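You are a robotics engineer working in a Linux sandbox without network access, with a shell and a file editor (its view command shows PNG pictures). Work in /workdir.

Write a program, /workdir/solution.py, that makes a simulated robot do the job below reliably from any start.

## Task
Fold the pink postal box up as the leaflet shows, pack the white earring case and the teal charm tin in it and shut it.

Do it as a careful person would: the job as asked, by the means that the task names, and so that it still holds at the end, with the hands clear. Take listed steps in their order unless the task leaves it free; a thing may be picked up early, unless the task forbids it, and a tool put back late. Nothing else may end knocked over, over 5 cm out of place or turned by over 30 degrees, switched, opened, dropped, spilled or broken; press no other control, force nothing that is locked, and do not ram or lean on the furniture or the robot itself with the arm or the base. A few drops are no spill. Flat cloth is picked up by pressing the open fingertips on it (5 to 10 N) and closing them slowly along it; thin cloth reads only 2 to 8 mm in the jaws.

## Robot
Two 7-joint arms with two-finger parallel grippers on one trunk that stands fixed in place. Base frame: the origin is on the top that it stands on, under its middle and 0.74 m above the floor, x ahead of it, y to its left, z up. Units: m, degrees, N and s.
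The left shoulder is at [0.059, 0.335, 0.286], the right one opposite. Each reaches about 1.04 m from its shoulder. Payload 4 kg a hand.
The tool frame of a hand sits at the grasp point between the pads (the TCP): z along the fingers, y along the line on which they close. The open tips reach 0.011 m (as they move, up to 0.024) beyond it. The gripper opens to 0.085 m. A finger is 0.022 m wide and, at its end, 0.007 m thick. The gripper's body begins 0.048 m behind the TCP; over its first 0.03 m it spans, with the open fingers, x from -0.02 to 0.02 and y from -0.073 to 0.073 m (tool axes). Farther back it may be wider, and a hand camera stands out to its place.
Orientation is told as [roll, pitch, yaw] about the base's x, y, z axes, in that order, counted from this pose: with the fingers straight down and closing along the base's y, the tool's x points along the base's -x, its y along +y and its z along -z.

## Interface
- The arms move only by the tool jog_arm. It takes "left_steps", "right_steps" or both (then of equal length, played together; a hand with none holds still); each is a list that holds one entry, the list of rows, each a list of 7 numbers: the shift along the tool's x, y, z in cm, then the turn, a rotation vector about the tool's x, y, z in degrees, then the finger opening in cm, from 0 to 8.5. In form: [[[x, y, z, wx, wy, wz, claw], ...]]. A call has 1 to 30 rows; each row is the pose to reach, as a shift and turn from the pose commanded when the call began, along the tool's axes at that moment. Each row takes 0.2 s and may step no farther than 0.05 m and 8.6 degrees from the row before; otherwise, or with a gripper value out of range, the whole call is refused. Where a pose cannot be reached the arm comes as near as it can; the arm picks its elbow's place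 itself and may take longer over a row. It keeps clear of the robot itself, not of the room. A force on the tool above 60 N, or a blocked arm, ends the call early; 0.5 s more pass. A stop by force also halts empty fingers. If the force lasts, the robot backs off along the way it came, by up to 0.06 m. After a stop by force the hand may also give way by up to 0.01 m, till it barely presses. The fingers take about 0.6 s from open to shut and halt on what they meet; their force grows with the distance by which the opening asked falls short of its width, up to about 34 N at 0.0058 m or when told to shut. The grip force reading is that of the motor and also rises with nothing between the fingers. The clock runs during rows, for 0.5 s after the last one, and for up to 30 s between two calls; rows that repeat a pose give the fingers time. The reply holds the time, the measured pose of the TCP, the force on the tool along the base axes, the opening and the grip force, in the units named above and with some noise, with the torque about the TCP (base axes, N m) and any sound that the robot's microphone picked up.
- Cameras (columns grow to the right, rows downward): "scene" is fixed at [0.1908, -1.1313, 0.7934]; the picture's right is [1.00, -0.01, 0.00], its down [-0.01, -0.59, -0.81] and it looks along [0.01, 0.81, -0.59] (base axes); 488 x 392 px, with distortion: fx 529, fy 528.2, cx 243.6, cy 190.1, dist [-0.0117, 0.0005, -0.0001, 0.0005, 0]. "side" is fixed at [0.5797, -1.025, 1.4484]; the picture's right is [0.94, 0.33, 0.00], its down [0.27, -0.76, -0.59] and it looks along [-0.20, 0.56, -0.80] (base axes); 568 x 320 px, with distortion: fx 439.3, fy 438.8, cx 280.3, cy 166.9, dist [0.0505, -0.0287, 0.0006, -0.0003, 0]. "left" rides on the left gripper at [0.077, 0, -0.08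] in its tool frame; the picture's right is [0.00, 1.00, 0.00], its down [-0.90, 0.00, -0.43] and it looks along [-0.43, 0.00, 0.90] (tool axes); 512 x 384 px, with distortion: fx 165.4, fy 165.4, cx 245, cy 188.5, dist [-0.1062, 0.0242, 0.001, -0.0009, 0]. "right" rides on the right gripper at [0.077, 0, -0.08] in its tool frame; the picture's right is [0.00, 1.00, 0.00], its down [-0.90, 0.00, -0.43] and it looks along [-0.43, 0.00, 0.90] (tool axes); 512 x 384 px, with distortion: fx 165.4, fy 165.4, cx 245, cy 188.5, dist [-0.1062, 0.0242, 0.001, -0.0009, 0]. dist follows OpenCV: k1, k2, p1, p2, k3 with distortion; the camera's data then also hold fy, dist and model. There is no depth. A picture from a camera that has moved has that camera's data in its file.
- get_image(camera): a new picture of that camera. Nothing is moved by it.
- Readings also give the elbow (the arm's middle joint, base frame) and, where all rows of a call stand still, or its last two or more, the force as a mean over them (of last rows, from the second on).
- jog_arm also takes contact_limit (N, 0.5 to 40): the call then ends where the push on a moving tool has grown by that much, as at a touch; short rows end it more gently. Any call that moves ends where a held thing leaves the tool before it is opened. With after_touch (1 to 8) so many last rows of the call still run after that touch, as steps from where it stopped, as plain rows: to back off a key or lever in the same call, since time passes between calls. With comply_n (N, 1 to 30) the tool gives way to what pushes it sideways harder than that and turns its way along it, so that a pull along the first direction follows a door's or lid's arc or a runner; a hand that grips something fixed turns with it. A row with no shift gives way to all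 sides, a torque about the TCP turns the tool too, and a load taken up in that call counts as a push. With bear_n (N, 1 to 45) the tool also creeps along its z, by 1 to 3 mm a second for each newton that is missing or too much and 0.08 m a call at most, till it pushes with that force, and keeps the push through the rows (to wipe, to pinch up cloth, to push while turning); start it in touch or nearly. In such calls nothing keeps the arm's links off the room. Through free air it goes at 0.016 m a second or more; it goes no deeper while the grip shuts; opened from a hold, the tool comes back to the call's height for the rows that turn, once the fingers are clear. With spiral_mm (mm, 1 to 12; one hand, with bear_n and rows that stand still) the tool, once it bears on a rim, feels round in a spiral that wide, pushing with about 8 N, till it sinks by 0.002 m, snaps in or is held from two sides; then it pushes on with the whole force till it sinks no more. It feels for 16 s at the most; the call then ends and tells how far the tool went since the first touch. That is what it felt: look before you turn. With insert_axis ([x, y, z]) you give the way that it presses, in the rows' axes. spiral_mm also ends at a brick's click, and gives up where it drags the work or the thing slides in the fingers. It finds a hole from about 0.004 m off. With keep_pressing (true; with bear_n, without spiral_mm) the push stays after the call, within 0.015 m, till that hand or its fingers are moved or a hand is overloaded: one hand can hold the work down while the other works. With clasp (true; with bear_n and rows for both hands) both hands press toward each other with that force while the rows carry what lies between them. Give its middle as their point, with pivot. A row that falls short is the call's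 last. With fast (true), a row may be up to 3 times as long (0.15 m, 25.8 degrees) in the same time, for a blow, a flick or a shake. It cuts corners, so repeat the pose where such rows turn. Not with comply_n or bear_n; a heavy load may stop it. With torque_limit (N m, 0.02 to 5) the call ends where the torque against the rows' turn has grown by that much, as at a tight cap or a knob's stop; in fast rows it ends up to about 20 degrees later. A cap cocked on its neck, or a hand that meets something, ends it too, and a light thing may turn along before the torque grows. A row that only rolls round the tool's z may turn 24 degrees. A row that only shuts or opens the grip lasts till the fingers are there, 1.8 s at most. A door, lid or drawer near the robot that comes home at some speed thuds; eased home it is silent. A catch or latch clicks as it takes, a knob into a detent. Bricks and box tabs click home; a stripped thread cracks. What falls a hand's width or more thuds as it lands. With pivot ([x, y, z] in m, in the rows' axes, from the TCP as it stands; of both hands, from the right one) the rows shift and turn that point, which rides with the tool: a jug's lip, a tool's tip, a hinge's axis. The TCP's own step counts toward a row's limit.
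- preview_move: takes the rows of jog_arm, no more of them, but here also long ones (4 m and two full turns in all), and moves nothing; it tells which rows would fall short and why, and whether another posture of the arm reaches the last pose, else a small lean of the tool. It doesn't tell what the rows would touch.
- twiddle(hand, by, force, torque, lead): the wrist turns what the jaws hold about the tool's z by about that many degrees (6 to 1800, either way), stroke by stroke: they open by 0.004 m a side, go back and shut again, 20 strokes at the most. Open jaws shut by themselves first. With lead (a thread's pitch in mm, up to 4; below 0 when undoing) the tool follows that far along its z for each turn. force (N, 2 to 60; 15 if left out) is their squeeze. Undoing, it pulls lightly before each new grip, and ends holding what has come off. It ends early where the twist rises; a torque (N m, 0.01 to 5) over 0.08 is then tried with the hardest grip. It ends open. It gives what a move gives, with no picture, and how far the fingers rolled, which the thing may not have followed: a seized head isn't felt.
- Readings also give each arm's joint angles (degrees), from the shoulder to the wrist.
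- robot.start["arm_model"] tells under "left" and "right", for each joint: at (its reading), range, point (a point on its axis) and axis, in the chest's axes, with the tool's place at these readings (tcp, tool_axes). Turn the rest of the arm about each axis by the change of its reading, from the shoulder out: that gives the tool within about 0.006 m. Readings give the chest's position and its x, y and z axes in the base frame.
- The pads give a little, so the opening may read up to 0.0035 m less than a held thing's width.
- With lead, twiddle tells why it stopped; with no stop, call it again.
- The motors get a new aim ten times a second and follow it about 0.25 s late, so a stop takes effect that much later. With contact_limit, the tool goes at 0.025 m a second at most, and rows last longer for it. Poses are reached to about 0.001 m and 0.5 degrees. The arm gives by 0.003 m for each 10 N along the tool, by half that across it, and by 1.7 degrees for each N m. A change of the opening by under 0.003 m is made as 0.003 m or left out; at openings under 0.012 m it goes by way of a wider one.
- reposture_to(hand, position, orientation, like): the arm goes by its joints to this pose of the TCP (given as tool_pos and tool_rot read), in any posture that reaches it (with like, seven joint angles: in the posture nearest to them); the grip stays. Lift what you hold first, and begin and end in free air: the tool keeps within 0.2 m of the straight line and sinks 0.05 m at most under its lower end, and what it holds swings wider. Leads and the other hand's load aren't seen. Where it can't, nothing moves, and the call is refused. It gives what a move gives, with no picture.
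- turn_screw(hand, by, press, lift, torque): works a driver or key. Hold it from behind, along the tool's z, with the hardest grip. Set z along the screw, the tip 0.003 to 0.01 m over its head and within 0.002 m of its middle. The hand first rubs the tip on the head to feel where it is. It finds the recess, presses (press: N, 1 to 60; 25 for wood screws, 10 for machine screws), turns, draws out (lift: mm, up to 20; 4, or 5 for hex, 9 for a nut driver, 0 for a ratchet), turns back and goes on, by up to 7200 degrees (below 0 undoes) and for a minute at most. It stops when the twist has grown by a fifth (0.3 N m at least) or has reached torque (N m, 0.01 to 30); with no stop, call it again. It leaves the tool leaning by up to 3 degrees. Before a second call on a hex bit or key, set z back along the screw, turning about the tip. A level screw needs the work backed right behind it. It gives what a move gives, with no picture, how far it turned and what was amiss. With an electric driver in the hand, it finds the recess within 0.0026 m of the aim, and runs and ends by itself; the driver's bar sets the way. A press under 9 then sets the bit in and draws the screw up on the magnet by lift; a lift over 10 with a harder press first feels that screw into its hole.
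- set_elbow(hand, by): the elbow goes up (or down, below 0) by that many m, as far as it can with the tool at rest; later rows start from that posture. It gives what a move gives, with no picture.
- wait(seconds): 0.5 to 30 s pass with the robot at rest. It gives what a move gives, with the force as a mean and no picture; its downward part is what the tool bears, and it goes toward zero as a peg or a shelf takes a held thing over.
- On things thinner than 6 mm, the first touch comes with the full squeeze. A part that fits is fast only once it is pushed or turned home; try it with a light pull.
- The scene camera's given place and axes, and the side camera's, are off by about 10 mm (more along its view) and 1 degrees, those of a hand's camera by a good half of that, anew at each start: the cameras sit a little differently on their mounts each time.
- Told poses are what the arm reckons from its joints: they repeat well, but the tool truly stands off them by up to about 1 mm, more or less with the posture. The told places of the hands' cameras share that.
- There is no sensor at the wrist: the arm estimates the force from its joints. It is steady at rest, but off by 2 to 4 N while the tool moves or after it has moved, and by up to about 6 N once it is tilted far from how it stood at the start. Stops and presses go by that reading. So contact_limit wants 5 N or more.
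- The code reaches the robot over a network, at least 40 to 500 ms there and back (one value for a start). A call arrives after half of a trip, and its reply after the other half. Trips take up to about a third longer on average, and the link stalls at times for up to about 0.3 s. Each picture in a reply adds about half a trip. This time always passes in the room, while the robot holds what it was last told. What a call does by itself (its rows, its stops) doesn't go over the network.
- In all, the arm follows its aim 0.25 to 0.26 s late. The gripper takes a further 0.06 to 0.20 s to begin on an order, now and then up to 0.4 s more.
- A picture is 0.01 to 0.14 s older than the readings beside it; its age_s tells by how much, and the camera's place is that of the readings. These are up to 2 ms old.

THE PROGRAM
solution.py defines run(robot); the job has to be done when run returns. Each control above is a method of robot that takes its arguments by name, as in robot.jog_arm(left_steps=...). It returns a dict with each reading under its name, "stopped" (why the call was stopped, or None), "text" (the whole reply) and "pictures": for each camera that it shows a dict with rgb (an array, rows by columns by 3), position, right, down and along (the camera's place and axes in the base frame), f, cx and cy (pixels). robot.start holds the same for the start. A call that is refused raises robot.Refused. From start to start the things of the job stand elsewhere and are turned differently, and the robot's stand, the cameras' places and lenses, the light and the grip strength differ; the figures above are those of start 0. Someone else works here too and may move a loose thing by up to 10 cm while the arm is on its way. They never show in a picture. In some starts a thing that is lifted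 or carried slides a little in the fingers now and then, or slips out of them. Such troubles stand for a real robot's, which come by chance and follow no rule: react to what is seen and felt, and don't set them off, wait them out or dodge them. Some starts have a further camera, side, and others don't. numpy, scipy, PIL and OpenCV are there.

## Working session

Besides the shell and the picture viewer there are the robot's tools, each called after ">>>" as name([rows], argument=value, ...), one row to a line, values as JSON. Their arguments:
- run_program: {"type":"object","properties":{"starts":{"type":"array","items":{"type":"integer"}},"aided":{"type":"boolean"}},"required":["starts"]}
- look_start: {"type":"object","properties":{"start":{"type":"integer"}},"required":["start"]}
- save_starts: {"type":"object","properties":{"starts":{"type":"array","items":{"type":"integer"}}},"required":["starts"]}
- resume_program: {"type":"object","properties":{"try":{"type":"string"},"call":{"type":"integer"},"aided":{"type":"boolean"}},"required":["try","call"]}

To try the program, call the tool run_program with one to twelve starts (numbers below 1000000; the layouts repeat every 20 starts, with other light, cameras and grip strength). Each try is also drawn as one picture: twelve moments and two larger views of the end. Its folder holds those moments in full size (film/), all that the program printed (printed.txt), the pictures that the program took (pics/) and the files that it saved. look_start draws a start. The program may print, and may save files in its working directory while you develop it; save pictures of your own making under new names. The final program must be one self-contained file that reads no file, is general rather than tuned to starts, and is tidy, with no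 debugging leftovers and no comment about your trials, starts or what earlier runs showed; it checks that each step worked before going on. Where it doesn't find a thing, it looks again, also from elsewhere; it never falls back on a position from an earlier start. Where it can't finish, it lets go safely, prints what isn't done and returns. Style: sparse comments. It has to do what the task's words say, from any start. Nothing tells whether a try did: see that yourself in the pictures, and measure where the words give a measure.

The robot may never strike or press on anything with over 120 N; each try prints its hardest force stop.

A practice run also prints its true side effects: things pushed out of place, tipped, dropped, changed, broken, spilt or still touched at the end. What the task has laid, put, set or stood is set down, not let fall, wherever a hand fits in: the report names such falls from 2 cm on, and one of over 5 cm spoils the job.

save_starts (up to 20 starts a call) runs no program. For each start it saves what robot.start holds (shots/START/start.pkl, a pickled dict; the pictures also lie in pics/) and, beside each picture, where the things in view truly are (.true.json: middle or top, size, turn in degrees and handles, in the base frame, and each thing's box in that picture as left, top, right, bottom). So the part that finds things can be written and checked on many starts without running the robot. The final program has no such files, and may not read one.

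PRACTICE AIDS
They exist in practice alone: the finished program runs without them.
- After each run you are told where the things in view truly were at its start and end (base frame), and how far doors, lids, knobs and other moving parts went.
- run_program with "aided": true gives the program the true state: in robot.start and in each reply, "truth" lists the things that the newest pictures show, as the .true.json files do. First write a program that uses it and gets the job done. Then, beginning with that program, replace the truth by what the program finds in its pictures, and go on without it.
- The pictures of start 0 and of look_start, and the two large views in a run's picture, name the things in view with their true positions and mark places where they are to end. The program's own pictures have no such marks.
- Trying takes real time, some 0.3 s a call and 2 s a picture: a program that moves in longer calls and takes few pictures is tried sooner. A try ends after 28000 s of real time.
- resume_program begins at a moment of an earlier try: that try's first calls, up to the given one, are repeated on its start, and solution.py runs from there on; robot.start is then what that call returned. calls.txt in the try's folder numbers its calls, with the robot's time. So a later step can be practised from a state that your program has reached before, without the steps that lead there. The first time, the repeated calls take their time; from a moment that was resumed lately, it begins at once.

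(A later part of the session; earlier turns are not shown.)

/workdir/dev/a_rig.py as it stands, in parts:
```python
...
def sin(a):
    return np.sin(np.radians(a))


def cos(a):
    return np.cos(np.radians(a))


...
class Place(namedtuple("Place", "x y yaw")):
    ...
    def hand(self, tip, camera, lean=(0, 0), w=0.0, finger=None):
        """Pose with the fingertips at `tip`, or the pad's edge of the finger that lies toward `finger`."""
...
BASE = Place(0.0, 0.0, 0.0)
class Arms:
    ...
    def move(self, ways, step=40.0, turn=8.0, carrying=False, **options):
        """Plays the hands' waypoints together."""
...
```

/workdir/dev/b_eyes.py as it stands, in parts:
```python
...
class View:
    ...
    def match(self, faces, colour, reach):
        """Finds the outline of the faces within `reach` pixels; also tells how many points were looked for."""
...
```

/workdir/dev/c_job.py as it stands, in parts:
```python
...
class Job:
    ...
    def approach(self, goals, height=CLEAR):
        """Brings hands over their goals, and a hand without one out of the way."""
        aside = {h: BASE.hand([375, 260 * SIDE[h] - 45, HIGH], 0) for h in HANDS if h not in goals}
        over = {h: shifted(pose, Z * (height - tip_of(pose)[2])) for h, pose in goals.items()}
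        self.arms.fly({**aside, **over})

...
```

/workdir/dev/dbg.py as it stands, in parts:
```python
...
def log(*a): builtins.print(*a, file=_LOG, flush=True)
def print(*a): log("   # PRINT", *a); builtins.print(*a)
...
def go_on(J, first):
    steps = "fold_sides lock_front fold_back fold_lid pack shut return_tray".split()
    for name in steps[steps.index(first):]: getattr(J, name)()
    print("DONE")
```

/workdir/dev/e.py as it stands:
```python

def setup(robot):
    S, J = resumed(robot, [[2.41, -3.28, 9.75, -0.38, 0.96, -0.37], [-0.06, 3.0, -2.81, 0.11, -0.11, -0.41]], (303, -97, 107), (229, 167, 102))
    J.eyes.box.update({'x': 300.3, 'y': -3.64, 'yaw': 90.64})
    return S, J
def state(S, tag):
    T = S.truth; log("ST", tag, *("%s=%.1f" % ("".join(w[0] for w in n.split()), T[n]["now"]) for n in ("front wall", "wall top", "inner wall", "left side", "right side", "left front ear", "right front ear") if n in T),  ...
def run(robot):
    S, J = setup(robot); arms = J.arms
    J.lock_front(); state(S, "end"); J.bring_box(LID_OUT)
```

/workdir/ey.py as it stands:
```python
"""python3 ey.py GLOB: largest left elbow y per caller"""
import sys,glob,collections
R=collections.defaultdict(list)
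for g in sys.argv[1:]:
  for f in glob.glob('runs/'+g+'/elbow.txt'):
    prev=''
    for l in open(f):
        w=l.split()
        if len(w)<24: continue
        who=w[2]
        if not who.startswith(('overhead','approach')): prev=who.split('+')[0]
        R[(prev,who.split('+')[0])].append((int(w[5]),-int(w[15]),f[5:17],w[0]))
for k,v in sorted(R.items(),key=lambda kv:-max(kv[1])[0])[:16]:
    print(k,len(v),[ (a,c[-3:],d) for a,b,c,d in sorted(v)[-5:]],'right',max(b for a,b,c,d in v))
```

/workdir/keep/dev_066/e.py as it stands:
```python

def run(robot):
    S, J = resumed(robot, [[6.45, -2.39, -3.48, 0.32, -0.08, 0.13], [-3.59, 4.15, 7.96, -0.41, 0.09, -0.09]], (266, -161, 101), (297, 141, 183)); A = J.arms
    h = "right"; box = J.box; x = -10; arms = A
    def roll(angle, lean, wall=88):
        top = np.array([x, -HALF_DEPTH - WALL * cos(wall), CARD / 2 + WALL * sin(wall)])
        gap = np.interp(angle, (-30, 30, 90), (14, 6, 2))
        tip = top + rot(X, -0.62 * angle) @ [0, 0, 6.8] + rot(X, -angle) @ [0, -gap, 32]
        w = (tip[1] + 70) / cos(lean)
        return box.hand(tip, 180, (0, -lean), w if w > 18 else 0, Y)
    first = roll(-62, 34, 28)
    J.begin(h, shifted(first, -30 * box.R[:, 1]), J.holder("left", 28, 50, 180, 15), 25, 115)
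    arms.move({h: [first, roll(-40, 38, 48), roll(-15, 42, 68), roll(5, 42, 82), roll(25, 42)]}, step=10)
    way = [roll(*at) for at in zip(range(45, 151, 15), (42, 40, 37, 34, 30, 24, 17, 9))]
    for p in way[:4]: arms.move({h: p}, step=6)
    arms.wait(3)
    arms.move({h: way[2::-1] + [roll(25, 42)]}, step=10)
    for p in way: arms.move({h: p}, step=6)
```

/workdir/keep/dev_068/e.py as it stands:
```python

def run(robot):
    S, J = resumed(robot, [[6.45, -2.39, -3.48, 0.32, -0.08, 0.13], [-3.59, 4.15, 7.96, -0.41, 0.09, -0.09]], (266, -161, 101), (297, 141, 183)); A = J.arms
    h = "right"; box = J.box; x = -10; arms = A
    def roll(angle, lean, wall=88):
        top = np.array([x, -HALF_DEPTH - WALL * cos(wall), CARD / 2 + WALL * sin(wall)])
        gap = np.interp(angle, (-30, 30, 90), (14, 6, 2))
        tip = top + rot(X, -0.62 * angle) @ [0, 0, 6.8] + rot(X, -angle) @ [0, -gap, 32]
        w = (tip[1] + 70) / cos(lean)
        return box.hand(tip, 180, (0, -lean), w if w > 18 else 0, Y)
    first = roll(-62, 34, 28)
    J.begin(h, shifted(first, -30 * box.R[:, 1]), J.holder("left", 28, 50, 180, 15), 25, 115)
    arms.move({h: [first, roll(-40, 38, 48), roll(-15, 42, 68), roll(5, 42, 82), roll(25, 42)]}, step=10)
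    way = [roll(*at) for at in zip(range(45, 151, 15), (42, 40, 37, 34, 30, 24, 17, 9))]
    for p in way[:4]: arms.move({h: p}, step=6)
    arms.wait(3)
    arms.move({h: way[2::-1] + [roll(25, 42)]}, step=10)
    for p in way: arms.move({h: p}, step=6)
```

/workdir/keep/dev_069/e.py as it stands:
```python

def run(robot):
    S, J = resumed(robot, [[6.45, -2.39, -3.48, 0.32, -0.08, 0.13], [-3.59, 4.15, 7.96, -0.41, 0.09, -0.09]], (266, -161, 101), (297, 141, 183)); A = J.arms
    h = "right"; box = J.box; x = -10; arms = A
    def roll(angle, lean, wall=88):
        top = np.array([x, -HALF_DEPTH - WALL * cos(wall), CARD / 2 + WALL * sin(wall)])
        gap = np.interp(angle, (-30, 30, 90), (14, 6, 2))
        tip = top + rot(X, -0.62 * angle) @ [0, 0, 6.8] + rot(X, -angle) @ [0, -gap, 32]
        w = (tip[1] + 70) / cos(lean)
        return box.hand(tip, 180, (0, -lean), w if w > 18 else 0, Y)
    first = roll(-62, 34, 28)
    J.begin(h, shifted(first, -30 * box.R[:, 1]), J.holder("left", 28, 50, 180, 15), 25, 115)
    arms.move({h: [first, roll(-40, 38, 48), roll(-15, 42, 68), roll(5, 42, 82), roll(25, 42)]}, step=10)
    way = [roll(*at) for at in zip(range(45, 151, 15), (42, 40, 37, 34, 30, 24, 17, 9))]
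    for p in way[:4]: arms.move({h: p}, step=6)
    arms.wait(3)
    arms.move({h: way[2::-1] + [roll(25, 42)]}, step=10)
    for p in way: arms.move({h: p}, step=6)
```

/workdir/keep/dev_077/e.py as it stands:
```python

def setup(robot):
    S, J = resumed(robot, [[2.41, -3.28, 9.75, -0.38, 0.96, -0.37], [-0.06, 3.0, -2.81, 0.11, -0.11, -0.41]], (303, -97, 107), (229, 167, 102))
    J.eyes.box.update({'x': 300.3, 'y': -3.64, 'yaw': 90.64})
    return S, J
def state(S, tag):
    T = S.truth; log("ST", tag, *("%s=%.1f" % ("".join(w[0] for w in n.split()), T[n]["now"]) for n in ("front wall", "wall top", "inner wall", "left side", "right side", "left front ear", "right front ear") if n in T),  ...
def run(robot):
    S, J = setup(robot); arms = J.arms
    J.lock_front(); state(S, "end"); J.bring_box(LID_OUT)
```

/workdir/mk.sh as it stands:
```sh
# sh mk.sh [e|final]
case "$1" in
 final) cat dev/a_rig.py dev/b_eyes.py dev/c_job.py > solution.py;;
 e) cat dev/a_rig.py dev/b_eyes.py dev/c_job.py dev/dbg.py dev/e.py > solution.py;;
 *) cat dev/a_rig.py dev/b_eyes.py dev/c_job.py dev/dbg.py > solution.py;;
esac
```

```bash
cd /workdir; python3 sm.py 12 | cut -c1-420; python3 ey.py 'runs/078*' | tail -14
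```

```text
== runs/078_start403 mean err [-0.2  0.1 -0.1]
<1 lay_out+1 ELBOW 385> <2 lay_out+1 ELBOW 385> 28(303,-96,107) . . . 59(298,-15,95) 69(299,-3,91) 93(299,-3,91) + + + + + CLICK 197(300,-4,91) 214(196,-1,270) + + + + + + + + + . . . . + . + . . + . . + . . + < PRINT The box is folded, packed and shut.>
== runs/078_start404 mean err [ 0.1  1.5 -0.2]
28(307,-154,112) . . . 59(276,-109,116) 70(288,-9,96) 80(297,-1,92) 102(297,-1,92) + + + + + CLICK 203(300,-2,92) 220(198,1,270) + + + + + + + + + . . . . + . + . . + . . + . . + < PRINT The box is folded, packed and shut.>
== runs/078_start401 mean err [-0.5  0.6 -0.1]
27(252,-138,90) . . . 59(292,-39,98) 69(298,-8,92) 91(297,-7,93) + + + + + CLICK 193(299,-8,92) 210(196,-1,270) + + + + + + + + + . . . . + . + . . + . . 398 w-:80/89 . . 420 w-:81/89 < PRINT The box is folded, packed and shut.>
== runs/078_start409 mean err [-1.3  0.  -0.1]
27(238,-120,92) . . . 58(289,-27,100) 68(299,-3,92) 91(298,-3,92) + + + + + CLICK 192(301,-5,92) 209(196,-2,270) + + + + + + 316(-4.0, 0.2, -0.2)(245,-99,257) 321(-3.9, -0.0, -0.3)(245,-99,257) + . . . . 348(-4.1, 0.1, -0.4)(245,-98,257) . + . . 370(-3.9, -0.1, -0.3)(241,-98,257) . . 393 w-:81/89 . . 414(236,-99,251) < PRINT The box is folded, packed and shut.>
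== runs/078_start410 mean err [-0.9  0.4  0. ]
27(295,-84,109) . . . 57(294,-6,94) 67(298,-1,92) 89(298,-1,92) + + + + + CLICK 189(299,-2,91) 206(196,1,270) + + 249 back:40/43 + + + 312(-3.3, 0.3, 0.1) flap:54/61 316(-3.3, 0.2, 0.1) flap:52/61 + . . . . 343(-3.1, -0.2, 0.3)(243,-100,256) . + . . + . . + . . 408(239,-100,250) < PRINT The box is folded, packed and shut.>
== runs/078_start417 mean err [-0.5  0.3 -0.2]
26(266,-162,101) . . . 58(263,-115,104) 68(290,-15,94) 79(297,-6,94) 90(300,-2,92) 112(299,-1,92) + + + + + CLICK 213(301,-2,91) 230(196,1,270) + + + + + + + + + . . . . + . + . . + . . 417 w-:81/89 . . + < PRINT The box is folded, packed and shut.>
== runs/078_start419 mean err [-1.1  0.4  0.2]
27(254,-165,91) . . . 63(294,-44,103) 73(298,-5,93) 96(298,-4,93) + + + + + CLICK 200(301,-4,93) 217(196,1,270) + + + + + + 326(-3.5, 0.6, 0.0)(247,-101,257) 330(-3.7, 0.6, 0.0)(247,-101,257) + . . . . 357(-3.6, 0.7, -0.0)(247,-101,257) . + . . 381(-3.2, 0.3, 0.0)(243,-100,257) . . + . . + < PRINT The box is folded, packed and shut.>
== runs/078_start402 mean err [1.9 0.5 0. ]
27(205,-153,92) . . . 59(285,-33,102) 69(298,-3,92) 92(298,-4,92) + + + + + CLICK 197(3.5, 0.5, -0.0)(299,-6,92) 214(198,-1,270) + + + + + + + + + . . . . + . + . . + . . 400 back:101/90 lid:77/93 w-:81/88 . . + < PRINT The box is folded, packed and shut.>
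== runs/078_start407 mean err [ 0.2 -0.4  0.1]
25(256,-202,84) . . . 57(263,-121,89) 67(295,-28,97) 77(299,-5,92) 99(299,-4,92) + + + + + CLICK 201(301,-6,92) 218(196,-4,270) + + + + + + + + + . . . . + . + . . + . . 402 w-:82/89 . 420 w-:81/89 . 435(247,-145,243) < PRINT The box is folded, packed and shut.>
== runs/078_start415 mean err [0.1 0.2 0.1]
27(133,-197,50) . . . 60(234,-122,61) 70(254,-99,63) 80(299,-13,84) 90(300,-3,88) 112(300,-3,88) + + + + + CLICK 212(303,-4,87) 229(196,-0,270) + + + + + + + + + . . . . + . + . . + . . + . 433 flap:41/84 w-:76/88 . 448 w-:78/88 < PRINT The box is folded, packed and shut.>
== runs/078_start413 mean err [ 0.4  0.7 -0.1]
27(258,-109,27) . . . 65(303,-22,77) 75(302,-4,86) 98(302,-3,86) + + + + + CLICK 198(303,-5,86) 216(198,-2,270) + + + + + + + + + . . . . + . + . . + . . 404 w-:81/90 . . + < PRINT The box is folded, packed and shut.>
== runs/078_start408 mean err [ 1.1  0.1 -0.2]
26(304,-129,78) . . . 57(279,-107,79) 67(301,-14,89) 77(301,-5,90) 99(301,-6,90) + + + + + CLICK 200(3.1, -0.2, -0.3)(304,-7,89) 218(198,-1,269) + + + + + + + + + . . . . + . + . . + . . 405 w-:81/89 . . + < PRINT The box is folded, packed and shut.>
```

View /workdir/runs/078_start403/film.png

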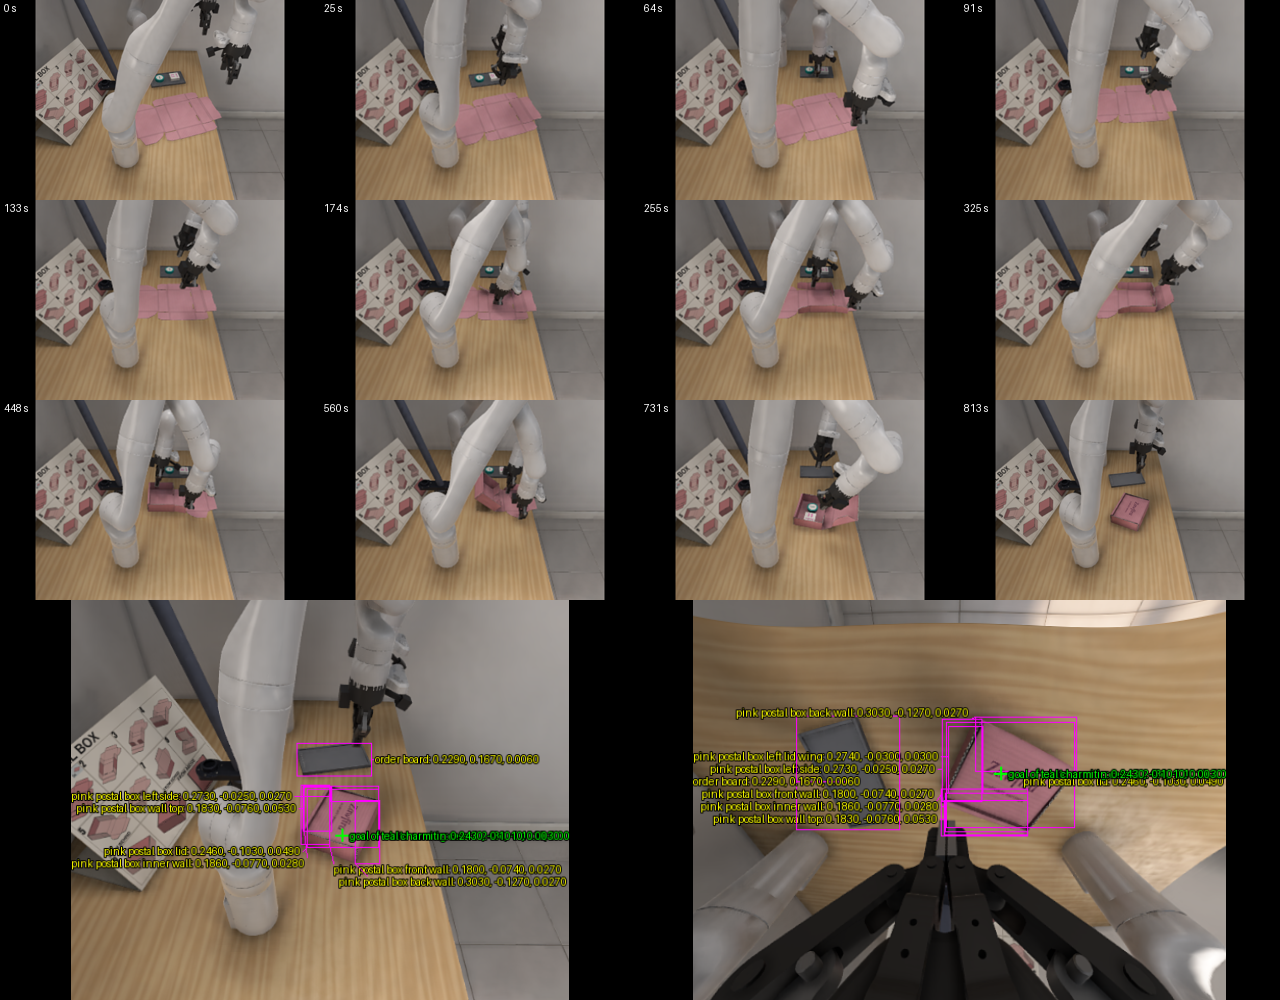

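```bash
cd /workdir && python3 - <<'EOF'
import glob,re,numpy as np
for d in sorted(glob.glob('runs/06[3-8]_*')+glob.glob('runs/070_*')+glob.glob('runs/078_*')):
    last={}; out=[]
    for l in open(d+'/log.txt'):
        m=re.match(r'#(\d+) (\w+)\+(\d+)',l)
        if not m: continue
        for n,v in re.findall(r'(case|tin|board|box)\(([-\d,]+)\)',l):
            v=np.array(eval(v))
            if n in last and np.hypot(*(v-last[n])[:2])>(12 if n=='box' else 6):
                ok=(m[2] in('drag','carry') ) or (n!='box' and m[2] in('slide_tray','put_in','push_lid'))
                if not ok: out.append('%s %s+%s %s %s->%s'%(m[1],m[2],m[3],n,last[n][:2],v[:2]))
            last[n]=v
    if out: print(d,out)
EOF
grep -c "no longer" runs/0[67]*/printed.txt | grep -v ":0"; grep -l "rim is not" runs/0[4-7]*/printed.txt
```

```text
runs/063_start116 ['154 fold_ear+11 box [302   0]->[274  15]']
runs/064_start113 ['37 slide_tray+12 box [ 258 -109]->[242 -99]']
runs/065_start135 ['394 push_lid+20 box [ 248 -100]->[234 -96]', '396 push_lid+22 box [234 -96]->[221 -89]', '399 repeat+12 box [216 -88]->[178 -64]', '399 repeat+12 case [ 205 -120]->[164 -95]', '399 repeat+12 tin [231 -58]->[198 -37]', '449 push_lid+22 box [240 -98]->[222 -88]', '452 repeat+12 box [218 -87]->[187 -69]', '452 repeat+12 case [ 208 -120]->[ 174 -101]', '452 repeat+12 tin [236 -58]->[208 -42]', '481 push_lid+22 box [240 -98]->[224 -89]', '484 repeat+12 box [220 -88]->[179 -65]', '484 repeat+12 case [ 214 -123]->[168 -99]', '484 repeat+12 tin [241 -60]->[204 -40]', '512 repeat+12 box [235 -96]->[191 -73]', '512 repeat+12 case [ 233 -132]->[ 184 -109]', '512 repeat+12 tin [256 -67]->[216 -47]']
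runs/066_start112 ['45 slide_tray+12 box [213  51]->[153   6]']
runs/068_start212 ['43 slide_tray+12 box [213  51]->[152   6]']
runs/063_start116/printed.txt:1
runs/070_start316/printed.txt:4
runs/057_start116/printed.txt
```

```bash
cd /workdir && grep -E "^ *#(14[6-9]|15[0-9]|16[0-4]) " runs/063_start116/log.txt | cut -c1-170; grep -B4 -A3 "no longer" runs/063_start116/log.txt | cut -c1-140; for d in runs/067_start216 runs/070_start316; do grep -E "fold_ear" $d/log.txt | grep box | cut -c1-120; done
```

```text
#150 LOOK t=291  a0.86 (302,-2,87) err -0.6,-0.6,0.1 e++:0/-15 e+-:91/87 e-+:0/-13 e--:0/-13
#152 begin+4 F2,-1,1 F-0,-0,2
#153 begin+5 F1,1,14 F-0,-0,2
#154 fold_ear+11 box(274,15,5,88,3) bw=3 fw=-11 iw=2 lfe=30 ls=111 wt=8 F-11,4,26 F25,-14,10
#155 fold_ear+12 F-11,4,26 F22,-14,11
#156 fold_ear+17 box(279,20,2,92,0) bw=0 fw=-0 lfe=15 ls=87 wt=1 F-2,4,16 F0,-1,1
#157 fold_ear+18 F3,-0,-1 F-0,-1,0
#162 LOOK t=318  a0.84 (280,21,92) err 0.3,1.1,0.4 e++:0/-15 e+-:93/86 e-+:0/-13 e--:15/15
#370 FIND charm tin a1.00 (333,237,9) err -1.8,-0.7,-0.0
#375 FIND charm tin a1.00 (333,238,4) err -1.9,-0.3,0.0
#377 put_in+18 F0,-2,-0 w68.5 F1,-0,0
#378 FIND earring case a0.53 (261,237,-0) err 13.6,-1.2,-0.5
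   # PRINT Interrupted: the earring case is no longer where it was
#379 repeat+12 F1,-0,-0 w68.5 F1,-0,0
#384 LOOK t=753  a0.90 (246,-100,257) err -3.6,-0.7,0.5 flap:49/60
#384 FIND earring case a0.05 none
```

```bash
cd /workdir && grep -E "LOOK|FIND" runs/078_start409/log.txt | sed -n '19,30p' | cut -c1-170; grep -m2 -E "LOOK.*\[" runs/078_start409/log.txt | cut -c1-200; cat res.py
```

```text
#284 LOOK t=580  a0.88 (197,1,270) err -0.3,-0.4,-0.1 w+:88/89
#303 LOOK t=618  a0.89 (196,1,269) err -1.7,-0.2,0.4 flap:58/62
#316 LOOK t=643  a0.88 (245,-99,257) err -4.0,0.2,-0.2
#321 LOOK t=646  a0.89 (245,-99,257) err -3.9,-0.0,-0.3
#321 FIND earring case a0.20 none
#326 FIND earring case a0.97 (246,238,-0) err 0.0,-0.3,-0.1
#326 FIND charm tin a1.00 (333,239,22) err -0.7,-0.5,0.0
#331 FIND charm tin a1.00 (333,238,18) err -0.6,-0.6,-0.0
#334 FIND earring case a0.97 (246,238,0) err -0.2,-0.1,0.5
#348 LOOK t=685  a0.90 (245,-98,257) err -4.1,0.1,-0.4
#348 FIND earring case a0.99 (239,-132,77) err -1.4,0.1,0.0
#348 FIND charm tin a0.00 none
#27 LOOK t=40  a0.92 (238,-120,92) err -0.1,-0.4,-0.0 [ 5.6  0.8 -3.2 -0.   0.2 -0. ] [-3.6 -1.4  5.1  0.  -0.6  0.1]
#91 LOOK t=144  a0.93 (298,-3,92) err -0.1,0.1,0.0 [ 4.4  2.3 -1.  -0.4  0.1 -0.2] [-2.2 -0.3  5.6 -0.2 -0.4  0.3]
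"""python3 res.py TRY STEP -> dev/e.py that resumes with that step"""
import sys,re,glob,pickle,numpy as np,os
d='runs/'+sys.argv[1]; L=open(d+'/log.txt').read(); m=pickle.load(open(sorted(glob.glob(d+'/look*.pkl'))[-1],'rb'))['mounts']
b=eval(re.search(r'LOOK.*?(\(.*?\))',L)[1]); t=list(eval(re.search(r'FIND tray.*?(\(.*?\))',L)[1])); f=np.degrees(np.arctan2(330-t[1],60-t[0]))%360; t[2]=round(f+(t[2]-f+90)%180-90)
open('dev/e.py','w').write(f'\ndef run(robot):\n    S, J = resumed(robot, {[m[h].round(2).tolist() for h in ("left","right")]}, {b}, {tuple(t)}); A = J.arms\n    go_on(J, "{sys.argv[2]}")\n')
os.system('sh mk.sh e')
```

```bash
cd /workdir && python3 res.py 078_start409 pack && python3 - <<'EOF'
s=open('dev/e.py').read()
s=s.replace('    go_on(J, "pack")\n','''    def shove(a, b, w):
        g = lambda p, z, w: BASE.hand([p[0], p[1], z], p[2], (16 * cos(p[2]), 16 * sin(p[2])), 52)._replace(w=w)
        J.approach({"left": g(a, 15, 70)}, 85)
        A.move({"left": [g(a, 15, 70)] + [g(a, 15, 44)] * 3})
        A.move({"left": [g(a, 50, 44), g(b, 50, 44), g(b, 7, 44)]}, step=20)
        A.move({"left": [g(b, 7, 70)] * 3 + [g(b, 95, 70)]}, step=20)
    shove((246, 238, 0), (165, 165, 25), 52); shove((333, 239, 0), (320, 335, 0), 54)
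    go_on(J, "pack")
''')
open('dev/e.py','w').write(s)
EOF
sh mk.sh e; cat dev/e.py | head -4
```

```text
def run(robot):
    S, J = resumed(robot, [[4.44, 2.35, -0.96, -0.4, 0.11, -0.22], [-2.16, -0.27, 5.59, -0.2, -0.36, 0.29]], (238, -120, 92), (266, 195, 131)); A = J.arms
    def shove(a, b, w):
```

>>> resume_program(try="078_start409", call=316, aided=true)

```text
start 409: the program ran to its end; ended at 885 s after 142 calls; force stops 0; side effects: none; picture: runs/079_start409/film.png
truly, at the start (base frame, m): pink postal box middle [0.238, -0.12, 0.002], turned 92.0 degrees; white earring case middle [0.232, 0.166, 0.017], turned 131.0 degrees; pink postal box inside top [0.237, -0.12, 0.003], turned 92.0 degrees; teal charm tin middle [0.298, 0.224, 0.017], turned 131.0 degrees; pink postal box inner wall middle [0.388, -0.113, 0.002], turned to -0.0 degrees (shut 90.0, open 0.0); pink postal box wall top middle [0.359, -0.115, 0.002], turned to -0.0 degrees (shut 90.0, open 0.0); pink postal box front wall middle [0.33, -0.116, 0.002], turned to -0.0 degrees (shut 90.0, open 0.0); pink postal box left front ear middle [0.335, -0.223, 0.002], turned to -0.0 degrees (shut 90.0, open 0.0); pink postal box right front ear middle [0.326, -0.009, 0.002], turned to -0.0 degrees (shut 90.0, open 0.0); order board middle [0.266, 0.196, 0.006], turned 131.0 degrees; pink postal box left side middle [0.243, -0.227, 0.002], turned to -0.0 degrees (shut 90.0, open 0.0); pink postal box right side middle [0.234, -0.013, 0.002], turned to -0.0 degrees (shut 90.0, open 0.0); pink postal box back wall middle [0.146, -0.123, 0.002], turned to -0.0 degrees (shut 90.0, open 0.0); pink postal box left back ear middle [0.151, -0.23, 0.002], turned to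 0.0 degrees (shut 90.0, open 0.0); pink postal box right back ear middle [0.142, -0.016, 0.002], turned to 0.0 degrees (shut 90.0, open 0.0)
truly, at the end (base frame, m): pink postal box middle [0.241, -0.1, 0.002], turned -112.0 degrees; white earring case middle [0.226, -0.129, 0.012], turned -22.0 degrees; pink postal box inside top [0.242, -0.1, 0.003], turned -112.0 degrees; teal charm tin middle [0.252, -0.066, 0.012], turned -16.0 degrees; pink postal box left lid wing middle [0.273, -0.03, 0.032], turned to 88.6 degrees (shut 90.0, open 0.0); pink postal box left side middle [0.271, -0.024, 0.027], turned to 89.6 degrees (shut 90.0, open 0.0); pink postal box lid middle [0.247, -0.102, 0.051], turned to 93.4 degrees (shut 90.0, open 0.0); pink postal box wall top middle [0.182, -0.076, 0.053], turned to 82.3 degrees (shut 90.0, open 0.0); pink postal box left front ear middle [0.201, -0.028, 0.027], turned to 89.6 degrees (shut 90.0, open 0.0); pink postal box left back ear middle [0.319, -0.074, 0.027], turned to 89.4 degrees (shut 90.0, open 0.0); order board middle [0.267, 0.195, 0.006], turned 131.0 degrees; pink postal box lid flap middle [0.189, -0.079, 0.029], turned to 86.3 degrees (shut 90.0, open 0.0); pink postal box inner wall middle [0.185, -0.078, 0.028], turned to 96.8 degrees (shut 90.0, open 0.0); pink postal box front wall middle [0.178, -0.075, 0.027], turned to 89.5 degrees (shut 90.0, open 0.0); pink postal box back wall middle [0.303, -0.125, 0.027], turned to 87.6 degrees (shut 90.0, open 0.0); pink postal box right front ear middle [0.162, -0.125, 0.027], turned to 89.6 degrees (shut 90.0, open 0.0)
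truly, parts that move: pink postal box inner wall turns from 90 (shut) to 0 (open) degrees: -0 at the start, -0 to 105.8 on the way, 96.8 at the end; pink postal box wall top turns from 90 (shut) to 0 (open) degrees: -0 at the start, -0 to 97.4 on the way, 82.3 at the end; pink postal box front wall turns from 90 (shut) to 0 (open) degrees: -0 at the start, -0 to 90.9 on the way, 89.5 at the end; pink postal box left front ear turns from 90 (shut) to 0 (open) degrees: -0 at the start, -27.6 to 146.5 on the way, 89.6 at the end; pink postal box right front ear turns from 90 (shut) to 0 (open) degrees: -0 at the start, -25.5 to 146.4 on the way, 89.6 at the end; pink postal box left side turns from 90 (shut) to 0 (open) degrees: -0 at the start, -0 to 146.1 on the way, 89.6 at the end; pink postal box right side turns from 90 (shut) to 0 (open) degrees: -0 at the start, -0 to 145.3 on the way, 89.6 at the end; pink postal box back wall turns from 90 (shut) to 0 (open) degrees: -0 at the start, -0 to 90.5 on the way, 87.6 at the end
Interrupted: the earring case is not between the fingers
Interrupted: stopped in row 2 (left hand): the force on the tool changed by as much as was asked; the commanded pose now lies on the row's line, as far along as the tool got
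DONE
```

```bash
cd /workdir && grep -E "LOOK|FIND|PRINT|ELBOW|case\(|tin\(|stopped" $(ls -d runs/* | tail -1)/log.txt | cut -c1-150 | head -70
```

```text
#5  box(249,-99,2,-103,0) board(291,239,6,90,0) case(246,238,17,90,1) tin(334,239,16,90,0) bw=39 lbe=87 lfe=90 llw=89 ls=89 lf=62 rbe=87 rfe=90 rlw=89
   #6  ELBOW 434
#6  case(167,164,17,115,1) fw=90 iw=97 F-3,-1,-1 w50.9 F-1,0,-2 Ql-13,74,-86,145,76,60,-152
   #7  ELBOW 464
#7  case(167,164,9,115,0) F-3,-0,-1 w70.7 F-1,0,-2 Ql-19,64,-102,140,55,65,-144
   #9 approach+4 ELBOW 381
#12  tin(322,335,9,91,0) F-2,-0,0 w54.1 F-0,0,-2
#19 LOOK t=682  a0.89 (245,-99,-103) err -4.0,-0.6,-0.1
#19 FIND earring case a0.29 none
#25 FIND earring case a0.97 (168,163,25) err 0.9,-1.0,0.2
#25 FIND charm tin a0.76 (323,334,-43) err 0.7,-1.4,-0.0
#30 FIND charm tin a0.88 (322,334,-79) err 0.4,-0.6,-0.0
#33 FIND earring case a0.97 (167,163,24) err -0.4,-1.1,-1.1
#37 put_in+28 case(167,163,45,115,0) F-3,-2,-1 w50.9 F-1,-0,-1
   #38 put_in+29 ['stopped in row 6 (left hand): the held thing left the tool; the commanded pose is now the measured one']
#38 put_in+29 case(203,120,9,103,0) F-1,0,-0 w44.5 F-1,-0,-1
   # PRINT Interrupted: the earring case is not between the fingers
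#45 LOOK t=719  a0.89 (245,-99,-103) err -3.8,0.1,-0.2
#45 FIND earring case a0.29 none
#50 FIND earring case a0.99 (204,119,13) err 1.2,-0.7,-0.3
#50 FIND charm tin a0.82 (322,334,-128) err 0.4,-1.4,0.0
#55 FIND charm tin a0.88 (322,334,-38) err 0.4,-0.7,0.0
#58 FIND earring case a0.97 (204,120,13) err 1.0,-0.2,-0.3
#62 put_in+28 case(203,118,46,103,0) F-3,-0,-1 w50.9 F1,1,0
#63 put_in+29 case(269,44,45,1,3) F-2,0,-0 w50.9 F1,1,0
#64 put_in+29 case(278,34,45,-13,0) F-1,0,-1 w50.9 F1,1,0
#65 put_in+31 case(239,-129,70,-13,0) F-3,1,-0 w50.9 F1,1,0
#66 put_in+32 case(239,-130,12,-13,0) F-3,1,4 w50.9 F1,1,0
#74 LOOK t=764  a0.89 (244,-99,-103) err -3.8,0.1,-0.2
#74 FIND earring case a0.97 (237,-130,76) err -0.9,0.4,0.5
#74 FIND charm tin a0.00 none
#79 FIND charm tin a0.89 (322,334,-74) err 0.3,-0.6,-0.0
#83 FIND charm tin a0.78 (324,335,-68) err 1.7,-0.4,0.0
#86 put_in+24 board(292,239,6,91,0) tin(322,333,8,92,0) F-2,-2,11 w52.0 F-0,0,-1
#87 put_in+28 tin(320,334,41,91,0) F-2,-1,-2 w52.0 F-0,0,-1
#88 put_in+29 tin(278,36,40,-8,1) F-1,0,-1 w52.0 F-0,0,-1
#89 put_in+31 tin(254,-64,66,-9,1) F-1,-1,-2 w52.0 F-0,0,-1
   #90 put_in+32 ["stopped in row 2 (left hand): the force on the tool changed by as much as was asked; the commanded pose now lies on the row's line,
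#90 put_in+32 tin(254,-63,12,-9,1) F-2,-1,-1 w52.0 F-0,0,-1
   # PRINT Interrupted: stopped in row 2 (left hand): the force on the tool changed by as much as was asked; the commanded pose now lies on the row's 
   #91 repeat+12 ["stopped in row 1 (left hand): the force on the tool changed by as much as was asked; the commanded pose now lies on the row's line,
#98 LOOK t=804  a0.90 (244,-99,-103) err -4.0,-0.1,-0.3
#98 FIND earring case a0.99 (237,-130,77) err -1.2,0.2,0.8
#98 FIND charm tin a1.00 (252,-64,-44) err -2.0,0.5,0.0
#107 push_lid+18 box(247,-99,3,-103,1) case(238,-130,14,-14,1) bw=90 l=49 rbe=90 F-3,4,5 F5,1,2
#108 push_lid+20 box(245,-99,2,-104,0) case(235,-130,12,-15,0) tin(252,-64,12,-10,0) F-2,1,-3 F4,1,2
#109 push_lid+21 box(243,-99,2,-105,0) case(233,-130,12,-15,0) l=62 F-2,1,-3 F2,-0,0
#111 push_lid+23 box(246,-100,2,-110,0) case(233,-130,12,-20,0) tin(256,-66,12,-14,0) lf=98 F-4,0,-1 F2,0,1 Ql94,28,17,132,41,8,-107
#112 push_lid+25 case(231,-130,12,-21,0) tin(256,-66,12,-16,0) l=75 lf=102 F-4,2,-1 F4,1,5 Ql93,28,17,132,41,8,-106
#114 push_lid+27 box(241,-100,2,-112,0) case(227,-129,12,-22,0) tin(252,-66,12,-16,0) l=93 lf=88 F-3,2,-3 F3,-1,8
#121 LOOK t=853  a0.91 (238,-99,-112) err -3.1,1.3,0.1 e++:79/89 w-:81/89 e-+:82/89
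#126 FIND tray a0.99 (292,239,90) err 0.2,-0.4,-0.6
#137 FIND tray a0.99 (267,194,131) err -0.4,-1.0,-0.3
#142 LOOK t=884  a0.91 (238,-99,-112) err -3.0,1.0,0.3 e++:79/89 w-:81/89 e-+:82/89
   # PRINT DONE
```

```bash
cd /workdir; sh mk.sh final && python3 -m py_compile solution.py && (python3 -m pyflakes solution.py 2>/dev/null || true) && awk 'length>120' solution.py | wc -l && wc -l solution.py && grep -nE "open\(|pickle|truth|log\(|import " solution.py && grep -n "#" solution.py && sed -n '/def roll_front/,/def raise_back/p' solution.py
```

```text
0
1184 solution.py
2:import re
3:from collections import namedtuple
4:from contextlib import suppress
5:from functools import partial
7:import cv2
8:import numpy as np
9:from scipy.spatial.transform import Rotation
201:                # Card that gives way between the fingers reads as a lost grip.
241:                    # A hand that moves inward lets the other get away first.
301:# The box's frame: origin in the middle of its floor, y toward the lid.
420:        # Sunlight can fill the red channel: take redness against the room that is left in it.
636:# Work stations in reach of both arms, to which the tray and the box are brought.
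701:    # Looking
745:    # Moving the tray and the box
853:    # Folding
877:                # The long panel slips off the very tip: prop its edge up a little first.
905:        # Creased only lightly: its spring against the front wall keeps the lid shut.
919:        # The push starts low and far out, or the side would give way instead of the ear.
925:            # The side is still loose and sags: stand it up again.
933:            # An edge that lies flush with the table's cannot be caught.
944:            # The finger strokes toward the fold, which draws the wall off the ears and lets them settle.
993:    # Packing and shutting
1021:        # The thing travels low and is lifted only to cross the wall.
1071:    # The steps of the job
    def roll_front(self):
        """Rolls the inner wall over the ears, squeezes it upright and presses its tabs into the slots."""
        arms, box, h, x = self.arms, self.box, "right", -10

        def roll(angle, lean, wall=88):
            top = np.array([x, -HALF_DEPTH - WALL * cos(wall), CARD / 2 + WALL * sin(wall)])
            # The finger strokes toward the fold, which draws the wall off the ears and lets them settle.
            gap, radius = np.interp(angle, (-30, 30, 90), (14, 6, 2)), np.interp(angle, (30, 110, 150), (33, 23, 28))
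            tip = top + rot(X, -0.62 * angle) @ [0, 0, 6.8] + rot(X, -angle) @ [0, -gap, radius]
            w = (tip[1] + 70) / cos(lean)
            return box.hand(tip, 180, (0, -lean), w if w > 18 else 0, Y)

        first, hold = roll(-62, 34, 28), self.holder("left", 32, 54, 180, 16)
        half_rolled = self.eyes.box["top"] + self.eyes.box["inner"] > 40
        if half_rolled:
            self.begin(h, box.hand([x, -150, 25], 180, (0, -42), 60, -Y), hold, 27, 135)
            arms.move({h: box.hand([x, -69, 32], 180, (0, -42), 60, -Y)}, step=10)
        else:
            self.begin(h, shifted(first, -30 * box.R[:, 1]), hold, 27, 115)
            arms.move({h: [first, roll(-40, 38, 48), roll(-15, 42, 68), roll(5, 42, 82)]
                       + [roll(25, 42), roll(45, 42), roll(60, 40)]}, step=8)
        arms.move({h: [roll(*at) for at in zip(range(75, 151, 15), (37, 34, 30, 24, 17, 9))]}, step=6)
        arms.move({h: [box.hand([x, y, z], 180, w=34, finger=Y) for y, z in ((-37, 10), (-36, 4.5))]}, step=4)
        for y, w in ((-54, 26), (-56, 20), (-58, 12), (-60, 0), (-63, 0)):
            arms.move({h: [box.hand([x, y, 5], 180, w=w)] * 2})
        for y in (-64, -66, -62, -67):
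            if arms.opening(h) > 10.5:
                arms.move({h: [box.hand([x, y, 5], 180)] * 6})
        squeezed = 7 < arms.opening(h) < 16
        if squeezed and half_rolled and not arms.clicks:
            self.seat_tabs()
        arms.move({h: [box.hand([x, -EAR_HINGE, z], 180, w=30 if squeezed else 70) for z in (7, 7, 7, 90)]}, step=20)
        if squeezed:
            arms.move({h: [box.hand([0, -EAR_HINGE, z], 180) for z in (90, 90, 90, 60)]})
            arms.move({h: box.hand([0, -EAR_HINGE, 49], 180)}, step=4)
        arms.rise(HANDS, CLEAR)

    def seat_tabs(self):
        """The left hand presses on the rolled wall while the right one eases its grip and squeezes again."""
        arms, box = self.arms, self.box
        aside, over, near, down = (box.hand([x, -EAR_HINGE, z], 0, (25, 0))
                                   for x, z in ((170, CLEAR), (58, CLEAR), (58, 62), (58, 47)))
        arms.rise(["left"], CLEAR)
        arms.move({"left": shifted(arms.aim["left"], 130 * box.R[:, 0])})
        arms.fly({"left": aside})
        arms.move({"left": [over, near]}, step=20)
        arms.move({"left": down}, step=4)
        for w in (15, 9):
            arms.move({"right": [arms.aim["right"]._replace(w=w)] * 5})

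    def raise_back(self):
```

```bash
cd /workdir && cp solution.py keep/solution_080.py && md5sum solution.py
```

```text
f98cb0edaee3af4ea2c02019041807f6  solution.py
```

>>> run_program(starts=[500,503,505,506,511,512,514,515,516,518], aided=false)

```text
start 500: the program ran to its end; ended at 923 s after 439 calls; force stops 0; side effects: none; picture: runs/080_start500/film.png
truly, at the start (base frame, m): pink postal box middle [0.287, -0.189, 0.002], turned 54.0 degrees; white earring case middle [0.37, 0.164, 0.017], turned -55.0 degrees; pink postal box inside top [0.286, -0.188, 0.003], turned 54.0 degrees; teal charm tin middle [0.298, 0.114, 0.017], turned -55.0 degrees; pink postal box inner wall middle [0.409, -0.276, 0.002], turned to -0.0 degrees (shut 90.0, open 0.0); pink postal box wall top middle [0.386, -0.26, 0.002], turned to -0.0 degrees (shut 90.0, open 0.0); pink postal box right front ear middle [0.425, -0.156, 0.002], turned to -0.0 degrees (shut 90.0, open 0.0); pink postal box front wall middle [0.362, -0.243, 0.002], turned to -0.0 degrees (shut 90.0, open 0.0); pink postal box right side middle [0.35, -0.102, 0.002], turned to -0.0 degrees (shut 90.0, open 0.0); order board middle [0.333, 0.139, 0.006], turned -55.0 degrees; pink postal box left front ear middle [0.3, -0.33, 0.002], turned to -0.0 degrees (shut 90.0, open 0.0); pink postal box left side middle [0.225, -0.276, 0.002], turned to -0.0 degrees (shut 90.0, open 0.0); pink postal box right back ear middle [0.275, -0.049, 0.002], turned to 0.0 degrees (shut 90.0, open 0.0); pink postal box back wall middle [0.212, -0.135, 0.002], turned to -0.0 degrees (shut 90.0, open 0.0); pink postal box right lid wing middle [0.195, -0.005, 0.002], turned to 0.0 degrees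 (shut 90.0, open 0.0); pink postal box left back ear middle [0.15, -0.223, 0.002], turned to 0.0 degrees (shut 90.0, open 0.0)
truly, at the end (base frame, m): pink postal box middle [0.241, -0.101, 0.002], turned -113.0 degrees; white earring case middle [0.226, -0.132, 0.012], turned 157.0 degrees; pink postal box inside top [0.242, -0.102, 0.003], turned -113.0 degrees; teal charm tin middle [0.252, -0.072, 0.012], turned 163.0 degrees; pink postal box left lid wing middle [0.276, -0.031, 0.032], turned to 88.1 degrees (shut 90.0, open 0.0); pink postal box left side middle [0.273, -0.026, 0.027], turned to 89.6 degrees (shut 90.0, open 0.0); pink postal box lid middle [0.247, -0.104, 0.051], turned to 93.4 degrees (shut 90.0, open 0.0); pink postal box wall top middle [0.182, -0.076, 0.053], turned to 83.0 degrees (shut 90.0, open 0.0); pink postal box left front ear middle [0.203, -0.028, 0.027], turned to 89.6 degrees (shut 90.0, open 0.0); pink postal box left back ear middle [0.32, -0.077, 0.027], turned to 89.4 degrees (shut 90.0, open 0.0); pink postal box lid flap middle [0.19, -0.079, 0.029], turned to 86.3 degrees (shut 90.0, open 0.0); pink postal box inner wall middle [0.186, -0.077, 0.028], turned to 96.1 degrees (shut 90.0, open 0.0); pink postal box front wall middle [0.179, -0.074, 0.027], turned to 89.5 degrees (shut 90.0, open 0.0); pink postal box back wall middle [0.303, -0.128, 0.027], turned to 87.5 degrees (shut 90.0, open 0.0); order board middle [0.334, 0.14, 0.006], turned -56.0 degrees; pink postal box right front ear middle [0.162, -0.124, 0.027], turned to 89.6 degrees (shut 90.0, open 0.0)
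truly, parts that move: pink postal box inner wall turns from 90 (shut) to 0 (open) degrees: -0 at the start, -0 to 109.6 on the way, 96.1 at the end; pink postal box wall top turns from 90 (shut) to 0 (open) degrees: -0 at the start, -0 to 98.3 on the way, 83 at the end; pink postal box right front ear turns from 90 (shut) to 0 (open) degrees: -0 at the start, -24.5 to 147 on the way, 89.6 at the end; pink postal box front wall turns from 90 (shut) to 0 (open) degrees: -0 at the start, -0 to 91.7 on the way, 89.5 at the end; pink postal box right side turns from 90 (shut) to 0 (open) degrees: -0 at the start, -0 to 145 on the way, 89.6 at the end; pink postal box left front ear turns from 90 (shut) to 0 (open) degrees: -0 at the start, -27.9 to 143.6 on the way, 89.6 at the end; pink postal box left side turns from 90 (shut) to 0 (open) degrees: -0 at the start, -0 to 146.2 on the way, 89.6 at the end; pink postal box right back ear turns from 90 (shut) to 0 (open) degrees: 0 at the start, -24.4 to 152.4 on the way, 89.4 at the end
The box is folded, packed and shut.

start 503: the program ran to its end; ended at 880 s after 415 calls; force stops 0; side effects: none; picture: runs/080_start503/film.png
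truly, at the start (base frame, m): pink postal box middle [0.303, -0.097, 0.002], turned 107.0 degrees; white earring case middle [0.273, 0.176, 0.017], turned -78.0 degrees; pink postal box inside top [0.301, -0.097, 0.003], turned 107.0 degrees; teal charm tin middle [0.187, 0.158, 0.017], turned -78.0 degrees; pink postal box inner wall middle [0.445, -0.052, 0.002], turned to -0.0 degrees (shut 90.0, open 0.0); pink postal box wall top middle [0.418, -0.061, 0.002], turned to -0.0 degrees (shut 90.0, open 0.0); pink postal box front wall middle [0.391, -0.069, 0.002], turned to -0.0 degrees (shut 90.0, open 0.0); pink postal box left front ear middle [0.423, -0.171, 0.002], turned to -0.0 degrees (shut 90.0, open 0.0); pink postal box left side middle [0.334, -0.199, 0.002], turned to -0.0 degrees (shut 90.0, open 0.0); pink postal box right front ear middle [0.359, 0.033, 0.002], turned to -0.0 degrees (shut 90.0, open 0.0); pink postal box right side middle [0.271, 0.005, 0.002], turned to -0.0 degrees (shut 90.0, open 0.0); pink postal box back wall middle [0.214, -0.124, 0.002], turned to -0.0 degrees (shut 90.0, open 0.0); pink postal box left back ear middle [0.247, -0.226, 0.002], turned to 0.0 degrees (shut 90.0, open 0.0); pink postal box right back ear middle [0.183, -0.022, 0.002], turned to 0.0 degrees (shut 90.0, open 0.0); order board middle [0.229, 0.167, 0.006], turned -78.0 degrees; pink postal box lid middle [0.131, -0.15, 0.002], turned to -0.0 degrees (shut 90.0, open 0.0)
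truly, at the end (base frame, m): pink postal box middle [0.238, -0.101, 0.002], turned -110.0 degrees; white earring case middle [0.227, -0.133, 0.012], turned 161.0 degrees; pink postal box inside top [0.24, -0.102, 0.003], turned -110.0 degrees; teal charm tin middle [0.248, -0.071, 0.012], turned 161.0 degrees; pink postal box left lid wing middle [0.269, -0.03, 0.033], turned to 88.9 degrees (shut 90.0, open 0.0); pink postal box left side middle [0.266, -0.024, 0.027], turned to 89.7 degrees (shut 90.0, open 0.0); pink postal box lid middle [0.245, -0.104, 0.052], turned to 93.0 degrees (shut 90.0, open 0.0); pink postal box wall top middle [0.179, -0.08, 0.053], turned to 82.5 degrees (shut 90.0, open 0.0); pink postal box left back ear middle [0.316, -0.073, 0.027], turned to 89.4 degrees (shut 90.0, open 0.0); pink postal box left front ear middle [0.196, -0.03, 0.027], turned to 89.6 degrees (shut 90.0, open 0.0); pink postal box lid flap middle [0.186, -0.082, 0.03], turned to 86.7 degrees (shut 90.0, open 0.0); order board middle [0.231, 0.167, 0.006], turned -78.0 degrees; pink postal box inner wall middle [0.182, -0.081, 0.028], turned to 96.6 degrees (shut 90.0, open 0.0); pink postal box front wall middle [0.175, -0.079, 0.027], turned to 89.5 degrees (shut 90.0, open 0.0); pink postal box back wall middle [0.302, -0.124, 0.027], turned to 87.5 degrees (shut 90.0, open 0.0); pink postal box right front ear middle [0.161, -0.129, 0.027], turned to 89.6 degrees (shut 90.0, open 0.0)
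truly, parts that move: pink postal box inner wall turns from 90 (shut) to 0 (open) degrees: -0 at the start, -0 to 109.6 on the way, 96.6 at the end; pink postal box wall top turns from 90 (shut) to 0 (open) degrees: -0 at the start, -0 to 97.4 on the way, 82.5 at the end; pink postal box front wall turns from 90 (shut) to 0 (open) degrees: -0 at the start, -0 to 91.6 on the way, 89.5 at the end; pink postal box left front ear turns from 90 (shut) to 0 (open) degrees: -0 at the start, -27.9 to 144.7 on the way, 89.6 at the end; pink postal box left side turns from 90 (shut) to 0 (open) degrees: -0 at the start, -0 to 146.7 on the way, 89.7 at the end; pink postal box right front ear turns from 90 (shut) to 0 (open) degrees: -0 at the start, -25.3 to 145.8 on the way, 89.6 at the end; pink postal box right side turns from 90 (shut) to 0 (open) degrees: -0 at the start, -0 to 145.3 on the way, 89.6 at the end; pink postal box back wall turns from 90 (shut) to 0 (open) degrees: -0 at the start, -0.4 to 90.5 on the way, 87.5 at the end
The box is folded, packed and shut.

start 505: the program ran to its end; ended at 846 s after 450 calls; force stops 0; side effects: none; picture: runs/080_start505/film.png
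truly, at the start (base frame, m): pink postal box middle [0.084, -0.147, 0.002], turned 40.0 degrees; white earring case middle [0.319, 0.067, 0.017], turned -86.0 degrees; pink postal box inside top [0.083, -0.146, 0.003], turned 40.0 degrees; teal charm tin middle [0.231, 0.06, 0.017], turned -86.0 degrees; order board middle [0.274, 0.063, 0.006], turned -86.0 degrees
truly, at the end (base frame, m): pink postal box middle [0.146, -0.132, 0.002], turned -111.0 degrees; white earring case middle [0.134, -0.165, 0.012], turned 159.0 degrees; pink postal box inside top [0.147, -0.132, 0.003], turned -111.0 degrees; teal charm tin middle [0.157, -0.104, 0.012], turned 156.0 degrees; pink postal box left back ear middle [0.224, -0.104, 0.027], turned to 89.6 degrees (shut 90.0, open 0.0); pink postal box left lid wing middle [0.176, -0.06, 0.03], turned to 88.9 degrees (shut 90.0, open 0.0); pink postal box left side middle [0.174, -0.055, 0.027], turned to 89.6 degrees (shut 90.0, open 0.0); pink postal box lid middle [0.151, -0.134, 0.049], turned to 93.6 degrees (shut 90.0, open 0.0); pink postal box back wall middle [0.208, -0.155, 0.027], turned to 89.4 degrees (shut 90.0, open 0.0); order board middle [0.274, 0.062, 0.006], turned -86.0 degrees; pink postal box left front ear middle [0.105, -0.06, 0.027], turned to 89.6 degrees (shut 90.0, open 0.0); pink postal box wall top middle [0.086, -0.109, 0.053], turned to 82.3 degrees (shut 90.0, open 0.0); pink postal box right back ear middle [0.186, -0.204, 0.027], turned to 89.6 degrees (shut 90.0, open 0.0); pink postal box inner wall middle [0.09, -0.11, 0.028], turned to 96.8 degrees (shut 90.0, open 0.0); pink postal box lid flap middle [0.093, -0.112, 0.025], turned to 86.4 degrees (shut 90.0, open 0.0); pink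 postal box front wall middle [0.083, -0.108, 0.027], turned to 89.5 degrees (shut 90.0, open 0.0)
truly, parts that move: pink postal box inner wall turns from 90 (shut) to 0 (open) degrees: -0 at the start, -0 to 109.7 on the way, 96.8 at the end; pink postal box right front ear turns from 90 (shut) to 0 (open) degrees: -0 at the start, -27.9 to 146.5 on the way, 89.6 at the end; pink postal box wall top turns from 90 (shut) to 0 (open) degrees: -0 at the start, -0 to 97.5 on the way, 82.3 at the end; pink postal box front wall turns from 90 (shut) to 0 (open) degrees: -0 at the start, -0 to 91.1 on the way, 89.5 at the end; pink postal box right side turns from 90 (shut) to 0 (open) degrees: -0 at the start, -0 to 146.2 on the way, 89.6 at the end; pink postal box right back ear turns from 90 (shut) to 0 (open) degrees: 0 at the start, -27.8 to 153.8 on the way, 89.6 at the end; pink postal box left front ear turns from 90 (shut) to 0 (open) degrees: -0 at the start, -27.9 to 145.4 on the way, 89.6 at the end; pink postal box right lid wing turns from 90 (shut) to 0 (open) degrees: 0 at the start, 0 to 147.9 on the way, 88 at the end
The box is folded, packed and shut.

start 506: the program ran to its end; ended at 965 s after 435 calls; force stops 0; side effects: none; picture: runs/080_start506/film.png
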